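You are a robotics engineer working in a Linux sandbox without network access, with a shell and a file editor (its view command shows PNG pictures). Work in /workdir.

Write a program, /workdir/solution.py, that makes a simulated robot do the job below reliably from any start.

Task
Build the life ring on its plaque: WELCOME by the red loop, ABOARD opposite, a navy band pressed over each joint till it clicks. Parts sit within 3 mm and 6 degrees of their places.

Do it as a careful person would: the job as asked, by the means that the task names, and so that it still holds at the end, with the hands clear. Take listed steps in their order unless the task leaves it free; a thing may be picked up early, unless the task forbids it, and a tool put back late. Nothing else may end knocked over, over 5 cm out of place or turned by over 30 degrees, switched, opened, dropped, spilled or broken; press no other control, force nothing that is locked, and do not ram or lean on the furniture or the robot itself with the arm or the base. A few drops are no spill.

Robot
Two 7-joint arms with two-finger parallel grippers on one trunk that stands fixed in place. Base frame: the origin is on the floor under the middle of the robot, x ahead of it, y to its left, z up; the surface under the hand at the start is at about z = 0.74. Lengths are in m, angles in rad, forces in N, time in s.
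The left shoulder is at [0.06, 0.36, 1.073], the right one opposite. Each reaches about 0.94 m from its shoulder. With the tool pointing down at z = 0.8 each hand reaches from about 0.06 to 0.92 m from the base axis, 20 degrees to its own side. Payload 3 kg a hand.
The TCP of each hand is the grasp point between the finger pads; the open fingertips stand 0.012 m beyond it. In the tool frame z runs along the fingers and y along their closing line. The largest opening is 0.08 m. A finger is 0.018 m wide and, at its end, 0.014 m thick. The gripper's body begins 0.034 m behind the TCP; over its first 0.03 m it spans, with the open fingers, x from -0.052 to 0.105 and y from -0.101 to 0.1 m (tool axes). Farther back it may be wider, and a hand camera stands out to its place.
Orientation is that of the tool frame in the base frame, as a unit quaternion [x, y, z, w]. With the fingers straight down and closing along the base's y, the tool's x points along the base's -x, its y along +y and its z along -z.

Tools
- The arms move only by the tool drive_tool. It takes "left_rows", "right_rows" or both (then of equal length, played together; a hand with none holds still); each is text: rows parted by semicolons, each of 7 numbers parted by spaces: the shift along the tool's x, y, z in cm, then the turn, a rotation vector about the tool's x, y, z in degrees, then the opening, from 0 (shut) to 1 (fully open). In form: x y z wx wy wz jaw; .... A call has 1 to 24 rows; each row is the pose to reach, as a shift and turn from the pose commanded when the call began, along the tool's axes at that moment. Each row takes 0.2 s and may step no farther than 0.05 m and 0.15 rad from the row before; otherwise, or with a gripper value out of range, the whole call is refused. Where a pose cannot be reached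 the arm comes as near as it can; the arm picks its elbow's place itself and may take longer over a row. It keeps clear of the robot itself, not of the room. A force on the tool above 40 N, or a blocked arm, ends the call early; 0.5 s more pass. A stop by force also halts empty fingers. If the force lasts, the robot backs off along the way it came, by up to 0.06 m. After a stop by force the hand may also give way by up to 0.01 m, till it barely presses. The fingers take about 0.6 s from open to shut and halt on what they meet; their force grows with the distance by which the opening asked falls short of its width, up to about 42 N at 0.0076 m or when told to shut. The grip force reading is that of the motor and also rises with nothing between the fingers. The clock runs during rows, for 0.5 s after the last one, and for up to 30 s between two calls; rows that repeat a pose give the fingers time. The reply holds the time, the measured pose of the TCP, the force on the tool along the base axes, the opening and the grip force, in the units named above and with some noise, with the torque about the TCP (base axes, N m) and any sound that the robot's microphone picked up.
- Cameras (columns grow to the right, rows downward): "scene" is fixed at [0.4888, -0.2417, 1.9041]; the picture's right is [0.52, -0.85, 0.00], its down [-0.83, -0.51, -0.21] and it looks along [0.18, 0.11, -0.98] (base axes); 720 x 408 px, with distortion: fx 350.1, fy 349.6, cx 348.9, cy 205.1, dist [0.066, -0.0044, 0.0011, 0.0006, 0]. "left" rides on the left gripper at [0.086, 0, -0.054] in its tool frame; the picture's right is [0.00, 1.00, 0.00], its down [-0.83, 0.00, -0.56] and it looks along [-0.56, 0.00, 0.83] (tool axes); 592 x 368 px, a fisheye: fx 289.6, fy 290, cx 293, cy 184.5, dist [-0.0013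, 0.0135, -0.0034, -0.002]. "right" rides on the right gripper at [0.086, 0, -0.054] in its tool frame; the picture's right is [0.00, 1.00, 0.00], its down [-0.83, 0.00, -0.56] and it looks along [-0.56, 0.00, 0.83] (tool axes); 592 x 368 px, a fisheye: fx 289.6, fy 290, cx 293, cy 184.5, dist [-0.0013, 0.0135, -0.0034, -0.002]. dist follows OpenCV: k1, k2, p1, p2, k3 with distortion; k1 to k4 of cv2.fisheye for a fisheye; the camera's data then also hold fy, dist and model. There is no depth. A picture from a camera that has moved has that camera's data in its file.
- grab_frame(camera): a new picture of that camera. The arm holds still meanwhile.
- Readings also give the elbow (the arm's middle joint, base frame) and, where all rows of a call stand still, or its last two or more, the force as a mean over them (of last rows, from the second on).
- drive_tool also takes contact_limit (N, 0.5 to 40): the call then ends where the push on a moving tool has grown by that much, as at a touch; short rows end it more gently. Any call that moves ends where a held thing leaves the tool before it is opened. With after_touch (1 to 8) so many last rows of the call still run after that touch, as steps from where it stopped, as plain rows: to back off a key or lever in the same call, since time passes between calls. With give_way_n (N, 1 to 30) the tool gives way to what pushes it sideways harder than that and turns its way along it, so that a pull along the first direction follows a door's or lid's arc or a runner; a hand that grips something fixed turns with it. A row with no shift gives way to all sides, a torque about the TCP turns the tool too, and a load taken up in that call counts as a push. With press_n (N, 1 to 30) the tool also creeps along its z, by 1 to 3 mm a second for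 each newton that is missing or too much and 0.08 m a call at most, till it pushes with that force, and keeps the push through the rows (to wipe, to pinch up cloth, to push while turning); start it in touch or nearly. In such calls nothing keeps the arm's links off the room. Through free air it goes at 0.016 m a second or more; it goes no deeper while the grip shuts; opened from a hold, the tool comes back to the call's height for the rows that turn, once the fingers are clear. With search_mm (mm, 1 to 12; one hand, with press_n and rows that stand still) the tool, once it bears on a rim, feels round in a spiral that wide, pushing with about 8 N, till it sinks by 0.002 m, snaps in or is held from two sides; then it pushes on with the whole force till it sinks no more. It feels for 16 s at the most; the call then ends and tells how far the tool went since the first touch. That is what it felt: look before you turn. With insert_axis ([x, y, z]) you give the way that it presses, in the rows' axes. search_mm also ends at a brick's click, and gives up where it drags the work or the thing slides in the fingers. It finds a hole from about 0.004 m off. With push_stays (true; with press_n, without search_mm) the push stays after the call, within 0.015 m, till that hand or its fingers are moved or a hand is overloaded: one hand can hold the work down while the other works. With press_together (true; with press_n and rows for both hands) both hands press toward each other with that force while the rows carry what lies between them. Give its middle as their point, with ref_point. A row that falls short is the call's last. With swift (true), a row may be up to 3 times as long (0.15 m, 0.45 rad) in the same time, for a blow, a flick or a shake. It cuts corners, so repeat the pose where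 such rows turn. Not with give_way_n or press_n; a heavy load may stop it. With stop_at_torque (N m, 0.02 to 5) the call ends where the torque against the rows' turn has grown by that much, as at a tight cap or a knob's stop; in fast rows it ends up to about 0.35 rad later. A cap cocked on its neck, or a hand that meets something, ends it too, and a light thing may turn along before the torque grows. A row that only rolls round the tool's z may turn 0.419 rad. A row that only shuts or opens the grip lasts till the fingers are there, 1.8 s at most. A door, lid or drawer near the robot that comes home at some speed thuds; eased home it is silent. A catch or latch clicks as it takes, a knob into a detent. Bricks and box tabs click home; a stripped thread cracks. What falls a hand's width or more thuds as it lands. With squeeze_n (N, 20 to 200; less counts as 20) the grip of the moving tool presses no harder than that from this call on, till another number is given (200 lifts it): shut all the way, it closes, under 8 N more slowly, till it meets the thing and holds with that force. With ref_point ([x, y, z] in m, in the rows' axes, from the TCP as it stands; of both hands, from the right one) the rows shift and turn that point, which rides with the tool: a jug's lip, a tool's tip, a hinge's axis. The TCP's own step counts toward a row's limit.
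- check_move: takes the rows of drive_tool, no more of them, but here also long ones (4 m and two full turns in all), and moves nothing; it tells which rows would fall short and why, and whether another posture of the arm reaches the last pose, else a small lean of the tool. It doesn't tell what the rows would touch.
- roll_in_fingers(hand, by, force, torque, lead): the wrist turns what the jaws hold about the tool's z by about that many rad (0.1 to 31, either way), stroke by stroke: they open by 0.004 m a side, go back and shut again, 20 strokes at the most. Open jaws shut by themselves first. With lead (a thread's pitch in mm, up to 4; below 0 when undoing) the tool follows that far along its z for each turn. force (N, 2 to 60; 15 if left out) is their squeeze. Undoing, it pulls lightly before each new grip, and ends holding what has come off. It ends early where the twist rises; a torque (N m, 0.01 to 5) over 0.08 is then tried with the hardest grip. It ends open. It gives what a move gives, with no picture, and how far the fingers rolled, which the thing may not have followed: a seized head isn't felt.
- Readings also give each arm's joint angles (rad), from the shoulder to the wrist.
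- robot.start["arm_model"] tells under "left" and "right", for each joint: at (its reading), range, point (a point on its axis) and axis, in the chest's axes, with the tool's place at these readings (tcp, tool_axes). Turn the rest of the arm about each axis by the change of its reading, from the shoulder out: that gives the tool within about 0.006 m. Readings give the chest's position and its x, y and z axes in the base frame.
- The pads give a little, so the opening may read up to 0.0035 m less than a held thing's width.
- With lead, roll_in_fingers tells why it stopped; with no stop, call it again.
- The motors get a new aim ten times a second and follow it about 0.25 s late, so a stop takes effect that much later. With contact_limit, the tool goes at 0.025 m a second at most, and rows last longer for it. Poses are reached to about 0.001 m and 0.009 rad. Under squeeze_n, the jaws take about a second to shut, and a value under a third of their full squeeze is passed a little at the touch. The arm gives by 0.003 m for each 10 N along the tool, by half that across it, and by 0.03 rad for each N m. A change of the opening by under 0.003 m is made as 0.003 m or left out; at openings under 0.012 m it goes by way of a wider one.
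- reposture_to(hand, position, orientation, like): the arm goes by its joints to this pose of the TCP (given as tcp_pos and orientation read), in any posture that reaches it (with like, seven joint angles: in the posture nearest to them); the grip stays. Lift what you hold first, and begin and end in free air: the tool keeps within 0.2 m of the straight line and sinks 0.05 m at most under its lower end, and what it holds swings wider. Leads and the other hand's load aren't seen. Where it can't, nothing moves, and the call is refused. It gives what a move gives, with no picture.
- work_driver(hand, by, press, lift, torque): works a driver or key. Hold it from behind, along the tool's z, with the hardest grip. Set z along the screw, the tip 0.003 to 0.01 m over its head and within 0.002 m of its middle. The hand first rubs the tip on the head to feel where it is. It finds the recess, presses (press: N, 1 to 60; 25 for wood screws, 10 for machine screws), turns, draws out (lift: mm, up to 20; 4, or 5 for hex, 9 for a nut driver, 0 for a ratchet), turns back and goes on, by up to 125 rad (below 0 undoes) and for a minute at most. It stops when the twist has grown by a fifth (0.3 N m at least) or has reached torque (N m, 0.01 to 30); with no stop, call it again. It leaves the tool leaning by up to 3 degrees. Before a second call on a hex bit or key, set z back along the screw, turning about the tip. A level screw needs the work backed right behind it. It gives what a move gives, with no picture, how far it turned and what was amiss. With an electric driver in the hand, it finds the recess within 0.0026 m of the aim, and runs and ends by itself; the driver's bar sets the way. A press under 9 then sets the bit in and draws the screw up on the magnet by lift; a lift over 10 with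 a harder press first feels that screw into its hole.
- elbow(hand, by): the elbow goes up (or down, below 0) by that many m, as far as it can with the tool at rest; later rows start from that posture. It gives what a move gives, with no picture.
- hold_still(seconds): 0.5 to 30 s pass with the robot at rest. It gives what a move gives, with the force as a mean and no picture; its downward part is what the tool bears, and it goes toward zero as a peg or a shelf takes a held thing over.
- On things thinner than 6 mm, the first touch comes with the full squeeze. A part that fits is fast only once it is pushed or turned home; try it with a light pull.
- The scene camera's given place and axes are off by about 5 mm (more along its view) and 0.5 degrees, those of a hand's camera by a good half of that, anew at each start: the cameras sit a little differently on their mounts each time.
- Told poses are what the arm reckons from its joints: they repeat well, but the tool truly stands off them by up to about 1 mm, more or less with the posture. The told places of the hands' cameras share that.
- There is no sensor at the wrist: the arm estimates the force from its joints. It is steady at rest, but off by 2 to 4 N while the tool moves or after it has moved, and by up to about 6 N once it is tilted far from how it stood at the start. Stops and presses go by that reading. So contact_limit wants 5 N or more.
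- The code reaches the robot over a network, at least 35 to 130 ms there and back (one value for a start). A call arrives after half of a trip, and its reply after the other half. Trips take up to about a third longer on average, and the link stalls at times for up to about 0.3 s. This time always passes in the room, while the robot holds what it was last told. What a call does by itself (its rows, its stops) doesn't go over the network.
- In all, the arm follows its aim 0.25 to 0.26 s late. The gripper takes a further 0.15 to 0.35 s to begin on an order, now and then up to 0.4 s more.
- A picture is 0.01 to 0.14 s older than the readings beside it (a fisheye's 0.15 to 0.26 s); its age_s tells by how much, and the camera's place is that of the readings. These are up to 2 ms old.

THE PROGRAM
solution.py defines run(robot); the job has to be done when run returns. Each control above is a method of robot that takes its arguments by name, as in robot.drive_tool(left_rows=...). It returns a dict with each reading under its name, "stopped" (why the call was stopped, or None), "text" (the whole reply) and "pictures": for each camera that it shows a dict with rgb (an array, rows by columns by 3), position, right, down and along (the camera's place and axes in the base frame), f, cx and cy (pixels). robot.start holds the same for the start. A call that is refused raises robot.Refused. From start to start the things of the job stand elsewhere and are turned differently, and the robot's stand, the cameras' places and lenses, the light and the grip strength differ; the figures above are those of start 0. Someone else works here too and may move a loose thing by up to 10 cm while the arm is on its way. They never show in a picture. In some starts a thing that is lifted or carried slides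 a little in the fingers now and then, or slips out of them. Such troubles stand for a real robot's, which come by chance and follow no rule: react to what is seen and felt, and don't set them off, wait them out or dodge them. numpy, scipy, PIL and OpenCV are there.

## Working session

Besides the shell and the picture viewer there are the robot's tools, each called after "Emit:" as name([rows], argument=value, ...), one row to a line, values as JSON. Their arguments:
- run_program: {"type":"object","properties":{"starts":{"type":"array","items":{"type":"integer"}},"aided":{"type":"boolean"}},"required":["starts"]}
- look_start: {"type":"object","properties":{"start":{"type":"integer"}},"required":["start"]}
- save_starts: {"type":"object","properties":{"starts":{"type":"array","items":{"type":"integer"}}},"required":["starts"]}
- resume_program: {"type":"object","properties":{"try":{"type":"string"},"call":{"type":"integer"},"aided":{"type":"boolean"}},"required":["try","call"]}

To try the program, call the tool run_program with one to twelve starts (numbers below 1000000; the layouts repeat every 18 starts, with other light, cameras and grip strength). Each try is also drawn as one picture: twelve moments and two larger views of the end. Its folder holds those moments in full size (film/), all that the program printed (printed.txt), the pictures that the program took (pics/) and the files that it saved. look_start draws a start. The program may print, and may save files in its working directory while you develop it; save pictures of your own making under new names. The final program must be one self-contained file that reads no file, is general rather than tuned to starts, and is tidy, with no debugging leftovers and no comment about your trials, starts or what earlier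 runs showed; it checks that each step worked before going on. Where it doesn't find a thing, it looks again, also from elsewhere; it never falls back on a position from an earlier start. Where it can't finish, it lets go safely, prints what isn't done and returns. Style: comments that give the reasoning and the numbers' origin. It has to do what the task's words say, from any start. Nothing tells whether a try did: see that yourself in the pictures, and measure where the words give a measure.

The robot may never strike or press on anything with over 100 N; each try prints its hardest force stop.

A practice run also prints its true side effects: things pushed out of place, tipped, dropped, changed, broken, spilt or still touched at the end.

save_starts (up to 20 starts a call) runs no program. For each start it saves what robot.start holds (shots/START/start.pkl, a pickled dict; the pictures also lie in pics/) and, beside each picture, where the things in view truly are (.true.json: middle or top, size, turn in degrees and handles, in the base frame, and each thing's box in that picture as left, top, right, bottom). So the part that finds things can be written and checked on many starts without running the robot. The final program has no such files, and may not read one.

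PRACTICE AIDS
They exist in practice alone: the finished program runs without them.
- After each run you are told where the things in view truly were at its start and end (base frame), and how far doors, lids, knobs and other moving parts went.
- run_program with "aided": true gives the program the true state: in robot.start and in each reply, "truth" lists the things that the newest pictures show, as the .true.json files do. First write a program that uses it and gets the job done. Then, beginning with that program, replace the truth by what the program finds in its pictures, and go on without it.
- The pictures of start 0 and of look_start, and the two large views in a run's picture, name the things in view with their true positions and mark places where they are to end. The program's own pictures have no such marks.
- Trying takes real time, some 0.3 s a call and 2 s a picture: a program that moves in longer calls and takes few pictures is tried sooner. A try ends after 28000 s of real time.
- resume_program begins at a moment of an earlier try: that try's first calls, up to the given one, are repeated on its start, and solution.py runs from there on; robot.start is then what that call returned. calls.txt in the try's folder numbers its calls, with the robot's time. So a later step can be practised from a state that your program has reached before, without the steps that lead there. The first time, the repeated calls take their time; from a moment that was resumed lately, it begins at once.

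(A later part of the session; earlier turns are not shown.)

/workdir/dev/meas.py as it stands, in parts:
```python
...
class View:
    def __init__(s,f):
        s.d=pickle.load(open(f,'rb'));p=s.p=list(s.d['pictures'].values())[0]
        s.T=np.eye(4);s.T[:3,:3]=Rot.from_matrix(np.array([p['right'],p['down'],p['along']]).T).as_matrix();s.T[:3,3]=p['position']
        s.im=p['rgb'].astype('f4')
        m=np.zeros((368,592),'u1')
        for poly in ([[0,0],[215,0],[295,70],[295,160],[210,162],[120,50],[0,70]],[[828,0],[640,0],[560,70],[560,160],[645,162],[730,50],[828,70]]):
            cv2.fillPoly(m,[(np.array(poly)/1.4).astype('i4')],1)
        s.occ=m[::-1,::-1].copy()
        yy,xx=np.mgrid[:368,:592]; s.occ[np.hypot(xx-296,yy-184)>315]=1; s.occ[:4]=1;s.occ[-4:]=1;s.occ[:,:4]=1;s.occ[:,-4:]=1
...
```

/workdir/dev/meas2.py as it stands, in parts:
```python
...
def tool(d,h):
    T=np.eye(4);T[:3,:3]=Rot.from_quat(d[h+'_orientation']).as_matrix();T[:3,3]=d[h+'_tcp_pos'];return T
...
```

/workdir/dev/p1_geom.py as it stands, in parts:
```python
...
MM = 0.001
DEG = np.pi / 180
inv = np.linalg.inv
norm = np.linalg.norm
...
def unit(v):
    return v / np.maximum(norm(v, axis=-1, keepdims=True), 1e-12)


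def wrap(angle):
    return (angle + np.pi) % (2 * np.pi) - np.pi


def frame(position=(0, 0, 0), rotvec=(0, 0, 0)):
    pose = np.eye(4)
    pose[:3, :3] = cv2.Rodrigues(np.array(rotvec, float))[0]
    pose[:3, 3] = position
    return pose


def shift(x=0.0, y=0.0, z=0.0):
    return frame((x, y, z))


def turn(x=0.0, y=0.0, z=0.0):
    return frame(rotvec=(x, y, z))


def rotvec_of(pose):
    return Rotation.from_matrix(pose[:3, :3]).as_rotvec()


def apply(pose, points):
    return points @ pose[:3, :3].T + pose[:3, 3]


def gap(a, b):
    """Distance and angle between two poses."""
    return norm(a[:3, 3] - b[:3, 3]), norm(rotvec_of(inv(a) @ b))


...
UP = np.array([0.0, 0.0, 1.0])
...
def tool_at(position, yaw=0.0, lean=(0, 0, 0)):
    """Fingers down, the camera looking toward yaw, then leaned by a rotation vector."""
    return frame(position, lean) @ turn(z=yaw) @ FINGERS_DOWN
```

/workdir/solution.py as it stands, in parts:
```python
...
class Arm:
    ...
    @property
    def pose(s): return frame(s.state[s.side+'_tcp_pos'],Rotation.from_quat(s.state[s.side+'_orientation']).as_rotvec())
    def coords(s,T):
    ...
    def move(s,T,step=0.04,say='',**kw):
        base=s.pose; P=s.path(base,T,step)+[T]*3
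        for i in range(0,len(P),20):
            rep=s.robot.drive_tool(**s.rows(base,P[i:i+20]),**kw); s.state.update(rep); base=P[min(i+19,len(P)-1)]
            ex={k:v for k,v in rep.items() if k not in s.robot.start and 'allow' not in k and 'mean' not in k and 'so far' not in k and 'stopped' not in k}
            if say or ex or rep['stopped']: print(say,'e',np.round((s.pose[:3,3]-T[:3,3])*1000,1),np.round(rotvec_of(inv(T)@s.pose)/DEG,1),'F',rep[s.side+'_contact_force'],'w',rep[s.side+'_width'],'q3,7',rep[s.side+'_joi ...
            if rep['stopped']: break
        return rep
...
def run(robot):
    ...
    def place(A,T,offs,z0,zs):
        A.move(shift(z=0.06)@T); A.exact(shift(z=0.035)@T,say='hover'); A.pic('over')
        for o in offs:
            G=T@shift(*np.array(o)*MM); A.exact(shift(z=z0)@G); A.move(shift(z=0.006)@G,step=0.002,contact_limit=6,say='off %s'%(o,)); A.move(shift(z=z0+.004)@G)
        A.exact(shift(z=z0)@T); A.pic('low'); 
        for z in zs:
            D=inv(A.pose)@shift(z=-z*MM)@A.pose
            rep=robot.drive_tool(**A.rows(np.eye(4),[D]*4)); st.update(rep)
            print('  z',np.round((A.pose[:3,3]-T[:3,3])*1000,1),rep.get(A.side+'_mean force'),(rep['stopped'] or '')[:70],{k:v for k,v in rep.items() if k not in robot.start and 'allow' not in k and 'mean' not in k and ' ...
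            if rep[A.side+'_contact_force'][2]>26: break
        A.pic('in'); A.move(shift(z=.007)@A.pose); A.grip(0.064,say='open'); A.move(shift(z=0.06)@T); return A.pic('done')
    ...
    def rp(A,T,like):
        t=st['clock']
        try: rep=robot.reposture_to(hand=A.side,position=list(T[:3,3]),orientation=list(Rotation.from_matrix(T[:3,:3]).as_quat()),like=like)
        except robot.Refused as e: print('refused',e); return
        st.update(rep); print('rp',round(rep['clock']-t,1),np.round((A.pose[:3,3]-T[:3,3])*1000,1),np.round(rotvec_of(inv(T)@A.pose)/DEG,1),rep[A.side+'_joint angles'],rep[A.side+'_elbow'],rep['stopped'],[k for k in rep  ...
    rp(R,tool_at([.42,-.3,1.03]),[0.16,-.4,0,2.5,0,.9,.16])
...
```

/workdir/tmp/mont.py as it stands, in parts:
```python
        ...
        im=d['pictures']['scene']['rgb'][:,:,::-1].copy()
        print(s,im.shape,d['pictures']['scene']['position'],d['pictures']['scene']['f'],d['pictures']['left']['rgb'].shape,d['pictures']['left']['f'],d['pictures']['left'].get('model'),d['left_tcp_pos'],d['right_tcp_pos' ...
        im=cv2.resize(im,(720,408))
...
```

```bash
cd /workdir
cat > dev/p2_shapes.py <<'E'
# --------------------------------------------------------------------------------------
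# Shapes. Their sizes are the kit's own, measured in calibrated close-up pictures.
# A part's frame: origin under its middle, x out from the ring's centre, y along the
# ring, z up. The plaque's frame: origin in the middle of its face, x toward the loop.
# --------------------------------------------------------------------------------------

RING_RADIUS = 88 * MM               # the ring's centre line, on which the pegs stand
PEG_HEIGHT = 12 * MM
PEG_RADIUS = 4 * MM
PEG_SPREAD = (27, 21, 14, 21)       # degrees off each quarter's middle, from the loop on
PLAQUE_RADIUS = 128 * MM
PLAQUE_THICKNESS = 14 * MM
BOARD_THICKNESS = 9 * MM
LEAFLET_WIDTH, LEAFLET_HEIGHT, LEAFLET_LEAN = 0.42, 0.265, 25 * DEG


class Shape:
    """edges: middle, run and both face normals of each mesh edge, to find the outline;
    hulls: convex pieces, to draw what it hides; cloud: surface points, to keep clear of;
    contrast: weights of red, green and blue that rise across its outline, if any do."""

    def __init__(self, edges, hulls, cloud, contrast=None, width=None):
        self.edges, self.hulls, self.cloud = edges, np.array(hulls), cloud
        self.contrast, self.width = contrast, width


def arc(centre, radii, first, last, count):
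    angles = np.linspace(first, last, count) * DEG
    return centre + np.c_[np.cos(angles), np.sin(angles)] * radii


def arch(half_width, shoulder, height, count):
    """Two upright sides joined by half an ellipse."""
    side = np.linspace((half_width, 0), (half_width, shoulder), 4)[:-1]
    dome = arc((0, shoulder), (half_width, height - shoulder), 0, 180, count)
    return np.r_[side, dome, side[::-1] * (-1, 1)]


def revolve(profile, degrees):
    section = np.insert(profile, 1, 0, axis=1)
    return np.array([apply(turn(z=angle * DEG), section) for angle in degrees])


def corners(box):
    return np.array(list(itertools.product(*box)), float)


def solid_edges(sections):
    """Edges of the solid through these closed sections: lengthwise ones, crosswise ones."""
    following = np.roll(sections, -1, axis=1)
    middles = sections.mean(axis=1, keepdims=True)
    faces = np.cross(following[1:] - sections[:-1], sections[1:] - following[:-1])
    faces = unit(faces) * np.sign(np.sum(faces * (sections - middles)[:-1]))
    caps = []
    for end, inner in ((0, 1), (-1, -2)):
        normal = unit(np.cross(sections[end], following[end]).sum(axis=0))
        normal *= np.sign(normal @ (middles[end, 0] - middles[inner, 0]))
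        caps.append(np.broadcast_to(normal, sections[:1].shape))
    capped = np.concatenate([caps[0], faces, caps[1]])
    lengthwise = ((sections[1:] + sections[:-1]) / 2, sections[1:] - sections[:-1],
                  faces, np.roll(faces, 1, axis=1))
    crosswise = ((sections + following) / 2, following - sections, capped[:-1], capped[1:])
    return np.stack(lengthwise, axis=2), np.stack(crosswise, axis=2)


def painted_edges(line):
    """Edges of a flat print that lies to the left of this line."""
    points = np.insert(line, 2, 0, axis=1)
    runs = np.diff(points, axis=0)
    outward = 1e-3 * unit(np.cross(runs, UP))
    return np.stack([points[:-1] + runs / 2, runs, outward + UP, outward - UP], axis=1)


def joined(edge_lists):
    return np.concatenate([edges.reshape(-1, 4, 3) for edges in edge_lists])


def quarter_shape():
    profile = np.r_[arch(22, 11, 28, 17), np.linspace((-22, 0), (22, 0), 12)[1:-1]] * MM
    sections = revolve(profile + (RING_RADIUS, 0), np.linspace(-44.27, 44.27, 37))
    sections -= (RING_RADIUS, 0, 0)
    hulls = [sections[[i, i + 3], :23].reshape(-1, 3) for i in range(0, 36, 3)]
    cloud = sections[::2, :23:2].reshape(-1, 3)
    return Shape(joined(solid_edges(sections)), hulls, cloud, width=44 * MM)


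def band_shape():
    profile = np.r_[arch(26.1, 12, 31.6, 19), arch(23.5, 11.3, 28.9, 19)[::-1]] * MM
    sections = np.array([np.insert(profile, 1, y * MM, axis=1)
                         for y in np.linspace(-12.8, 12.8, 7)])
    hulls = [sections[::6][:, [i, i + 2, -1 - i, -3 - i]].reshape(-1, 3) for i in range(0, 24, 2)]
    cloud = sections[::2, :25:2].reshape(-1, 3)
    return Shape(joined(solid_edges(sections)), hulls, cloud, (0.5, 0.5, 0), 52 * MM)


def plaque_shape():
    line = np.linspace
    fluke = (-18.25, 37.3), (-1.76, 30.55), (-12.4, 22.3)
    half_anchor = [
        arc((31.7, 0), 8.54, 0, 150, 13), arc((31.7, 0), 4.92, 180, 0, 10),          # eye
        line((10, 3.3), (-29, 3.3), 20),                                             # shank
        line((10.94, 16.5), (10.94, 5), 7), line((16.45, 5), (16.45, 16.5), 7),      # stock
        arc((-7.9, 0), 31.68, 120, 180, 18), arc((-7.9, 0), 25.32, 169, 123, 12),    # arm
        line(fluke[1], fluke[0], 12)[1:-1], line(fluke[2], fluke[1], 12)[1:-1]]
    edges = [painted_edges(stroke * MM) for stroke in half_anchor]
    edges += [painted_edges(stroke[::-1] * (MM, -MM)) for stroke in half_anchor]
    peg = np.array([np.insert(arc((0, 0), radius, 0, 330, 12), 2, z, axis=1)
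                    for radius, z in ((4.08, 0), (4.08, 3.7), (4.08, 7.4), (4.08, 11), (3.2, 11.8))])
    pegs = [peg * MM + apply(turn(z=(90 * k + side * spread) * DEG), np.array([RING_RADIUS, 0, 0]))
            for k, spread in enumerate(PEG_SPREAD) for side in (-1, 1)]
    for sections in pegs:
        edges += solid_edges(sections)
    # Only the rope's inner side stands against the blue face; the loop's block hides some.
    rope = revolve(arc((122.3, 2.8), 3.3, 0, 330, 12) * MM, np.linspace(14, 346, 70))
    edges.append(solid_edges(rope)[0][:, 3:8])
    loop = np.mgrid[122:166:7, -16:17:8, 6:7].reshape(3, -1).T * MM
    face = np.mgrid[-128:129:8, -128:129:8, 0:1].reshape(3, -1).T * MM
    cloud = np.concatenate([face[norm(face, axis=1) <= PLAQUE_RADIUS], loop, rope[:, 2],
                            *(sections[::2, ::3].reshape(-1, 3) for sections in pegs)])
    block = corners(((116, 142), (-17, 17), (-14, 9))) * MM
    return Shape(joined(edges), [block], cloud, (-0.2, 0.3, 0.8))


QUARTER, BAND, PLAQUE = quarter_shape(), band_shape(), plaque_shape()


def hand_boxes(opening):
    """The hand as boxes in the tool frame, after the robot's data and side views of it:
    both fingertips, both finger shanks, body, wrist, rear housing and camera."""
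    half = opening / 2 / MM
    fingers = [((-width, width), sorted(side * (half + np.array(span))), height)
               for width, span, height in ((9, (0, 14), (-12, 12)), (11, (2, 27), (-40, -12)))
               for side in (-1, 1)]
    return MM * np.array(fingers + [((-22, 22), (-102, 102), (-75, -35)),
                                    ((-30, 30), (-100, 100), (-165, -75)),
                                    ((-53, -22), (-17, 17), (-88, -43)),
                                    ((22, 108), (-15, 15), (-100, -47))])


class Thing:
    def __init__(self, name, shape, pose):
        self.name, self.shape, self.pose = name, shape, pose

    @property
    def place(self):
        return self.pose[:3, 3]

    @property
    def cloud(self):
        return apply(self.pose, self.shape.cloud)

    def at(self, pose):
        return Thing(self.name, self.shape, pose)


E
cat > dev/p3_vision.py <<'E'
# --------------------------------------------------------------------------------------
# Measuring: a shape's outline is fitted to the edges in the hand cameras' pictures
# --------------------------------------------------------------------------------------

class View:
    """One picture of a hand camera, with the hand's state when it was taken."""

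    def __init__(self, arm, picture):
        self.arm, self.tool, self.opening = arm, arm.pose, arm.width
        axes = np.array([picture["right"], picture["down"], picture["along"]]).T
        self.told = frame(picture["position"], Rotation.from_matrix(axes).as_rotvec())
        self.focal = np.array([picture["f"], picture.get("fy", picture["f"])])
        self.centre = np.array([picture["cx"], picture["cy"]])
        self.lens = np.r_[np.asarray(picture["dist"])[3::-1], 1]
        # Table, walls and hand are all nearly grey: they give the colour cast and exposure.
        image = np.asarray(picture["rgb"], np.float32)
        samples = image[::4, ::4].reshape(-1, 3)
        greyness = samples.min(axis=1) / (samples.max(axis=1) + 10)
        greys = samples[greyness >= min(0.62, np.percentile(greyness, 90))] + 1
        self.image = image * (greys.mean() / greys.mean(axis=0))
        self.level = float(np.median(greys))

    @property
    def pose(self):
        return self.told @ self.arm.mount

    def pixels(self, points):
        """Fisheye projection of points in the camera's frame."""
        radius = np.maximum(norm(points[..., :2], axis=-1), 1e-9)
        angle = np.minimum(np.arctan2(radius, points[..., 2]), 1.5)
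        scale = angle * np.polyval(self.lens, angle ** 2) / radius
        return (points[..., :2] * scale[..., None] * self.focal + self.centre).astype(np.float32)

    def project(self, points):
        return self.pixels(apply(inv(self.pose), points))

    def silhouette(self, hulls, pose):
        mask = np.zeros(self.image.shape[:2], np.uint8)
        for hull in np.round(self.project(apply(pose, hulls)) * 16).astype(np.int32):
            cv2.fillConvexPoly(mask, cv2.convexHull(hull), 1, shift=4)
        return mask

    def hidden(self, things=()):
        """Pixels that show the lens's rim, the hand itself or one of these things."""
        boxes = hand_boxes(self.opening)
        # The body is drawn in slices, because the fisheye bends its long edges.
        cuts = np.linspace(*boxes[4, 1], 9)
        pieces = [*boxes[:4]] + [((-0.03, 0.03), span, (-0.09, boxes[4, 2, 1]))
                                 for span in zip(cuts, cuts[1:])]
        mask = self.silhouette(np.array([corners(box) for box in pieces]), self.tool)
        if not self.arm.calibrated:
            mask = grown(mask, 14)      # a mount that is 5 mm off, seen from 0.1 m
        for thing in things:
            mask |= self.silhouette(thing.shape.hulls, thing.pose)
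        rows, columns = np.indices(mask.shape)
        mask[np.hypot(columns - self.centre[0], rows - self.centre[1]) > 1.09 * self.focal[0]] = 1
        mask[[0, -1]] = mask[:, [0, -1]] = 1
        return grown(mask, 3)


def grown(mask, radius):
    return cv2.dilate(mask, cv2.getStructuringElement(cv2.MORPH_ELLIPSE, (2 * radius + 1,) * 2))


def sample(image, pixels, method=cv2.INTER_LINEAR):
    values = cv2.remap(image, pixels.reshape(len(pixels), -1, 2), None, method,
                       borderMode=cv2.BORDER_REPLICATE)
    return values.reshape(pixels.shape[:-1] + image.shape[2:])


def match_outline(view, thing, hidden, reach):
    """Looks for an edge within reach (pixels) of each visible piece of the outline.

    Returns the pieces' middles in the thing's frame, the normals of the planes through
    the camera and the edges found, the pieces' weights and which of them found an edge."""
    shape, pixel = thing.shape, 1 / view.focal[0]
    to_camera = inv(view.pose) @ thing.pose
    middles = apply(to_camera, shape.edges[:, 0])
    runs, first, second = np.moveaxis(shape.edges[:, 1:] @ to_camera[:3, :3].T, 1, 0)
    on_outline = np.sum(first * middles, axis=1) * np.sum(second * middles, axis=1) < 0
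    rays = unit(middles)
    normals = np.cross(runs, rays)
    # Pieces shorter than 4 pixels share their evidence with their neighbours.
    weights = np.minimum(norm(normals, axis=1) / norm(middles, axis=1) / pixel / 4, 1)
    normals = unit(normals) * np.sign(np.sum(normals * (first + second), axis=1))[:, None]
    covered = hidden | view.silhouette(shape.hulls, thing.pose)
    outside = view.pixels(rays + 2.5 * pixel * normals)
    keep = on_outline & (sample(covered, outside, cv2.INTER_NEAREST) == 0)
    rays, normals, weights = rays[keep], normals[keep], weights[keep]
    if not len(rays):
        return rays, normals, weights, weights > 0

    steps = np.arange(-reach - 2, reach + 2.1, 0.5)
    across = rays[:, None] + normals[:, None] * steps[:, None] * pixel
    along = np.cross(rays, normals)[:, None] * pixel
    profiles = np.mean([sample(view.image, view.pixels(across + k * along), cv2.INTER_CUBIC)
                        for k in (-1, 0, 1)], axis=0)
    slopes = 2 * gaussian_filter1d(profiles, 1.4, axis=1, order=1)
    if shape.contrast:
        strength = slopes @ shape.contrast
    else:
        # A white part is mostly, but not always, the lighter side of its outline.
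        strength = norm(slopes, axis=2) * np.where(slopes.min(axis=2) < 0, 0.6, 0.35)
    before, here, after = strength[:, :-2], strength[:, 1:-1], strength[:, 2:]
    merit = np.sqrt(np.clip(here, 0, 25)) * (here > before) * (here >= after)
    best = np.argmax(merit * np.exp(-0.5 * (steps[1:-1] / reach) ** 2), axis=1)
    before, here, after = (part[np.arange(len(best)), best] for part in (before, here, after))
    offsets = steps[best + 1] + 0.25 * (before - after) / np.minimum(before - 2 * here + after, -1e-6)
    found = (here > 3.5) & (abs(offsets) <= reach)      # grain stays under 3.5 levels a pixel
    planes = normals - rays * (offsets * found)[:, None] * pixel
    return shape.edges[keep, 0], planes, weights, found


def misses(view, pose, middles, planes):
    """How far each piece lies from its edge (pixels), and the slopes of that by a small
    shift and turn of the thing (first six) and of the camera's mount (last six)."""
    to_camera = inv(view.pose) @ pose
    points, local = apply(to_camera, middles), planes @ to_camera[:3, :3]
    scale = view.focal[0] / norm(points, axis=1)
    slopes = np.c_[local, np.cross(middles, local), -planes, -np.cross(points, planes)]
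    return np.sum(points * planes, axis=1) * scale, slopes * scale[:, None]


def offset_of(pose):
    return np.r_[pose[:3, 3], rotvec_of(pose)]


# How far a guess is trusted: three shifts (m) and three turns (rad).
LOOSE = (0.01, 0.01, 0.006, 0.15, 0.15, 0.2)
FLAT = (0.01, 0.01, 0.003, 0.002, 0.002, 0.1)
MOUNT = (0.003,) * 3 + (0.006,) * 3      # the cameras' stated error on their mounts
PIXEL_DOUBT = 1.0       # well over the grain, since errors along an outline go together


def fit(thing, views, others=(), doubt=LOOSE, reaches=(12, 8, 5, 3, 2), calibrate=False):
    """Returns the thing where its outline fits best, and the share of that outline which
    lies on an edge. With calibrate, the camera's mount is corrected along with it."""
    masks = [view.hidden(others) for view in views]
    arm, pose = views[0].arm, thing.pose
    size = 12 if calibrate else 6
    stiffness = (PIXEL_DOUBT / np.r_[doubt, MOUNT][:size]) ** 2
    for reach in reaches:
        matches = [match_outline(view, thing.at(pose), mask, reach)
                   for view, mask in zip(views, masks)]
        for scale in np.geomspace(reach / 2, max(reach / 5, 0.5), 4):
            prior = np.r_[offset_of(inv(thing.pose) @ pose), offset_of(arm.mount)][:size]
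            matrix, vector = np.diag(stiffness), stiffness * prior
            for view, (middles, planes, weights, found) in zip(views, matches):
                miss, slopes = misses(view, pose, middles, planes)
                weighted = slopes[:, :size].T * (weights * found / (1 + (miss / scale) ** 2))
                matrix, vector = matrix + weighted @ slopes[:, :size], vector + weighted @ miss
            step = -np.linalg.solve(matrix, vector)
            pose = pose @ frame(step[:3], step[3:6])
            if calibrate:
                arm.mount = arm.mount @ frame(step[6:9], step[9:])
    agreeing = visible = 0
    for view, (middles, planes, weights, found) in zip(views, matches):
        agreeing += np.sum(weights * found * (abs(misses(view, pose, middles, planes)[0]) < 1.2))
        visible += np.sum(weights)
    # A scrap of outline proves nothing: under 60 pixels of it count as unmatched.
    return thing.at(pose), agreeing / max(visible, 15)


E
cat > dev/p5_arm.py <<'E'
# --------------------------------------------------------------------------------------
# Arms
# --------------------------------------------------------------------------------------

FULL_OPENING = 0.08


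class Setback(Exception):
    """A step did not work; the job looks again and goes on from what it finds."""


class Kinematics:
    """The arm's model from robot.start, worked for many postures at once."""

    def __init__(self, model, chest):
        self.rest = np.array(model["at"])
        self.points = apply(chest, np.array(model["point"]))
        self.axes = unit(np.array(model["axis"]) @ chest[:3, :3].T)
        axes = Rotation.from_matrix(np.array(model["tool_axes"]).T)
        self.tool = chest @ frame(model["tcp"], axes.as_rotvec())
        self.shoulder = self.points[0]
        self.outward = np.sign(self.shoulder[1])
        # Near a joint's end the arm swings its elbow far out, so plans stay 0.2 rad inside.
        # By its links' offsets the elbow is straight at 0.47 rad; it stays bent too.
        self.limits = np.array(model["range"]) + (0.2, -0.2)
        self.limits[3, 0] = 0.47 + 0.25
        # Balls of 6 cm radius cover the links: (joint that moves it last, its middle).
        points, axes = self.points, self.axes
        forearm = axes[4] * np.sign(axes[4] @ (points[4] - points[3]))
        inner_side = axes[5] * np.sign(axes[5, 1]) * -self.outward
        self.balls = [(2, points[3] - 0.06 * axes[3]), (2, points[3] + 0.06 * axes[3]),
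                      (3, points[4] - 0.28 * forearm), (4, points[4] - 0.2 * forearm),
                      (4, points[4]), (4, points[4] + 0.075 * inner_side),
                      *((6, apply(self.tool, np.array([0, 0, z]))) for z in (-0.16, -0.225))]

    def links(self, joints):
        """How each link is displaced from the model's posture: (7, postures, 4, 4)."""
        moved, links = np.eye(4), []
        for point, axis, change in zip(self.points, self.axes, (joints - self.rest).T):
            own = np.tile(np.eye(4), (len(joints), 1, 1))
            own[:, :3, :3] = Rotation.from_rotvec(change[:, None] * axis).as_matrix()
            own[:, :3, 3] = point - own[:, :3, :3] @ point
            moved = moved @ own
            links.append(moved)
        return np.array(links)

    def bodies(self, joints):
        """The tool's pose and the balls' middles for each posture."""
        links = self.links(np.atleast_2d(joints))
        balls = [links[joint, :, :3] @ np.append(point, 1) for joint, point in self.balls]
        return links[6] @ self.tool, np.stack(balls, axis=1)

    def solve(self, tools, swivel):
        """Elbow-up postures for these tool poses, with joint 3 held at swivel (below 0 the
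        elbow leans inward), and which of them are in reach."""
        tools = np.array(tools)
        wrists = tools[:, :3, 3] - 0.2 * tools[:, :3, 2] - self.shoulder
        heading = np.arctan2(wrists[:, 1], wrists[:, 0])
        yaw = np.arctan2(-tools[:, 0, 1], tools[:, 1, 1])
        joints = np.tile([0, 0.6, swivel, 1.8, 0, 0.8, 0], (len(tools), 1))
        joints[:, 0] = -self.outward * heading - swivel
        joints[:, 6] = self.outward * (yaw - heading)
        free = [0, 1, 3, 4, 5, 6]
        for _ in range(16):
            links = self.links(joints)
            now = links[6] @ self.tool
            twist = Rotation.from_matrix(tools[:, :3, :3] @ now[:, :3, :3].transpose(0, 2, 1))
            error = np.c_[tools[:, :3, 3] - now[:, :3, 3], 0.3 * twist.as_rotvec()]
            if abs(error).max() < 1e-5:
                break
            axes = np.einsum("jnab,jb->nja", links[free][..., :3, :3], self.axes[free])
            points = np.einsum("jnab,jb->nja", links[free][..., :3, :],
                               np.insert(self.points[free], 3, 1, axis=1))
            slopes = np.concatenate([np.cross(axes, now[:, None, :3, 3] - points), 0.3 * axes], 2)
            step = np.linalg.solve(slopes @ slopes.transpose(0, 2, 1) + 1e-5 * np.eye(6),
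                                   slopes @ error[..., None])[..., 0]
            joints[:, free] += step / np.maximum(abs(step).max(axis=1, keepdims=True) / 0.4, 1)
        middle = self.limits[6].mean()
        joints[:, 6] = middle + wrap(joints[:, 6] - middle)
        inside = np.all((joints > self.limits[:, 0]) & (joints < self.limits[:, 1]), axis=1)
        return joints, inside & (norm(error, axis=1) < 3e-4)


class Arm:
    def __init__(self, robot, side, readings):
        self.robot, self.side, self.readings = robot, side, readings
        axes = Rotation.from_matrix(np.array(readings["chest axes"]).T)
        chest = frame(readings["chest position"], axes.as_rotvec())
        self.model = Kinematics(readings["arm_model"][side], chest)
        self.mount, self.calibrated = np.eye(4), False
        self.jaw = self.width       # the opening that rows ask for
        self.load = None            # the part held, with its pose in the tool frame
        self.sounds = []

    @property
    def pose(self):
        axes = Rotation.from_quat(self.readings[self.side + "_orientation"])
        return frame(self.readings[self.side + "_tcp_pos"], axes.as_rotvec())

    @property
    def joints(self):
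        return np.array(self.readings[self.side + "_joint angles"])

    @property
    def width(self):
        return self.readings[self.side + "_width"]

    @property
    def force(self):
        return np.array(self.readings[self.side + "_contact_force"])

    def call(self, control, **arguments):
        """Runs a control and tells whether it ran to its end."""
        try:
            reply = getattr(self.robot, control)(**arguments)
        except self.robot.Refused as refusal:
            raise Setback(f"{control} was refused: {refusal}") from None
        self.readings.update(reply)
        if self.side + "_mean force" in reply:
            self.readings[self.side + "_contact_force"] = reply[self.side + "_mean force"]
        if reply.get("heard"):
            self.sounds.append(str(reply["heard"]))
        return not reply["stopped"]

    def drive(self, poses, **options):
        """Rows count from the pose last commanded, but are worked out from the measured one:
        so each call also takes out what the last one missed, and a push is kept up."""
        start = inv(self.pose)
        rows = [np.r_[offset_of(start @ pose) * np.repeat([100, 1 / DEG], 3),
                      min(self.jaw / FULL_OPENING, 1)] for pose in poses]
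        text = "; ".join(" ".join(f"{number:.4f}" for number in row) for row in rows)
        return self.call("drive_tool", **{self.side + "_rows": text}, **options)

    def slide(self, goal, speed=0.08, **options):
        """A short straight move. Two rows at rest end it, since pictures are 0.26 s old."""
        start = self.pose
        change = offset_of(inv(start) @ goal)
        count = int(max(norm(change[:3]) / (0.2 * speed), norm(change[3:]) / 0.08)) + 1
        shares = [*np.linspace(0, 1, min(count, 22) + 1)[1:], 1, 1]
        return self.drive([start @ frame(s * change[:3], s * change[3:]) for s in shares], **options)

    def rise(self, height, **options):
        return self.slide(shift(z=height) @ self.pose, **options)

    def set_jaw(self, opening):
        self.jaw = opening
        self.drive([self.pose] * 3)

    def swing_to(self, tool, joints):
        quaternion = Rotation.from_matrix(tool[:3, :3]).as_quat()
        return self.call("reposture_to", hand=self.side, position=tool[:3, 3].tolist(),
                         orientation=quaternion.tolist(), like=joints.tolist())

    def wait(self, seconds=0.5):
        self.call("hold_still", seconds=seconds)

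    def look(self):
        return View(self, self.robot.grab_frame(camera=self.side)["pictures"][self.side])


E
cat > dev/rec.py <<'E'


# ---- dev recorder ----
import pickle as _pickle
class _Rec:
    def __init__(s, robot):
        s._r=robot; s.start=robot.start; s.Refused=robot.Refused; s._f=open('log.pkl','wb'); s._put('start',{},robot.start); s.truth=robot.start.get('truth'); s.clock=0; s.n=0
    def _put(s,name,kw,rep):
        if isinstance(rep,dict):
            rep=dict(rep); rep['pictures']={c:{**p,'rgb':cv2.imencode('.png',p['rgb'])[1]} for c,p in rep.get('pictures',{}).items()}
        _pickle.dump((name,kw,rep),s._f); s._f.flush()
    def __getattr__(s,name):
        def f(**kw):
            s.n+=1
            try: rep=getattr(s._r,name)(**kw)
            except s.Refused as e: s._put(name,kw,str(e)); print('  [refused]',name,e); raise
            s._put(name,kw,rep); s.clock=rep.get('clock',s.clock)
            if rep.get('pictures'): s.truth=rep.get('truth')
            ex={k:str(v)[:90] for k,v in rep.items() if k not in s.start and not any(w in k for w in ('allow','mean','so far','stopped','taken'))}
            if ex or rep['stopped']: print('  [%d %.0fs %s]'%(s.n,s.clock,name),(rep['stopped'] or '')[:100],ex or '')
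            return rep
        return f
_run=run
def run(robot):
    _run(_Rec(robot))
E
cat > dev/ex3.py <<'E'
def run(robot):
    rd=dict(robot.start); arms=[Arm(robot,s,rd) for s in ('left','right')]
    def go(a,T):
        q,ok=a.model.solve([T],-0.2); assert ok[0]
        a.swing_to(T,q[0]); a.look()
    for a in arms:
        s=a.model.outward
        go(a,tool_at([0.42,0.30*s,1.03]))
    for a in arms:
        s=a.model.outward
        go(a,tool_at([0.60,0.33*s,1.0]))
        go(a,tool_at([0.70,0.24*s,1.0],0.9*s))
        go(a,tool_at([0.60,0.10*s,1.0],-0.3*s))
        if s>0: go(a,tool_at([0.42,0.30*s,1.03]))
E
cat dev/p1_geom.py dev/p2_shapes.py dev/p3_vision.py dev/p5_arm.py dev/ex3.py dev/rec.py > solution.py; python3 - <<'E'
import pickle,numpy as np,time
from solution import *
d=pickle.load(open('shots/0/start.pkl','rb'))
for side,f in (('left','runs/004_start0/p009_left_held.pkl'),('right','runs/004_start0/p002_right_over.pkl')):
    a=Arm(None,side,dict(d)); a.readings.update(pickle.load(open(f,'rb')))
    print(gap(a.model.bodies(a.joints)[0][0],a.pose)); t=time.time(); print(a.model.solve([a.pose],a.joints[2]),a.joints,time.time()-t)
    t=time.time();a.model.solve([a.pose]*1000,0);print(time.time()-t)
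    s=a.model.outward;print(np.round(a.model.solve([tool_at([0.42,0.30*s,1.03]),tool_at([0.70,0.24*s,1.0],0.9*s)],-.2)[0],2))
E
```

```text
(np.float64(0.0015037967853698787), np.float64(0.0022844273754515187))
(array([[-0.06699959,  1.17043688, -0.028     ,  0.99104057,  0.03788222,
         0.98078973, -1.61731173]]), array([ True])) [-0.066  1.171 -0.028  0.988  0.038  0.981 -1.616] 0.0020720958709716797
0.03328895568847656
[[ 0.37 -0.53 -0.2   2.7  -0.12  0.97  0.26]
 [ 0.36  0.38 -0.2   1.74  0.09  1.02  1.03]]
(np.float64(0.0005417259896830612), np.float64(0.0014317941297911042))
(array([[-0.0376405 ,  0.91455503,  0.48      ,  1.48143858, -0.49873679,
         0.87349476, -2.53774329]]), array([ True])) [-0.037  0.915  0.48   1.48  -0.497  0.874 -2.538] 0.0018813610076904297
0.02409648895263672
[[ 0.37 -0.53 -0.2   2.7  -0.12  0.97  0.26]
 [ 0.36  0.38 -0.2   1.74  0.09  1.02  1.03]]
```

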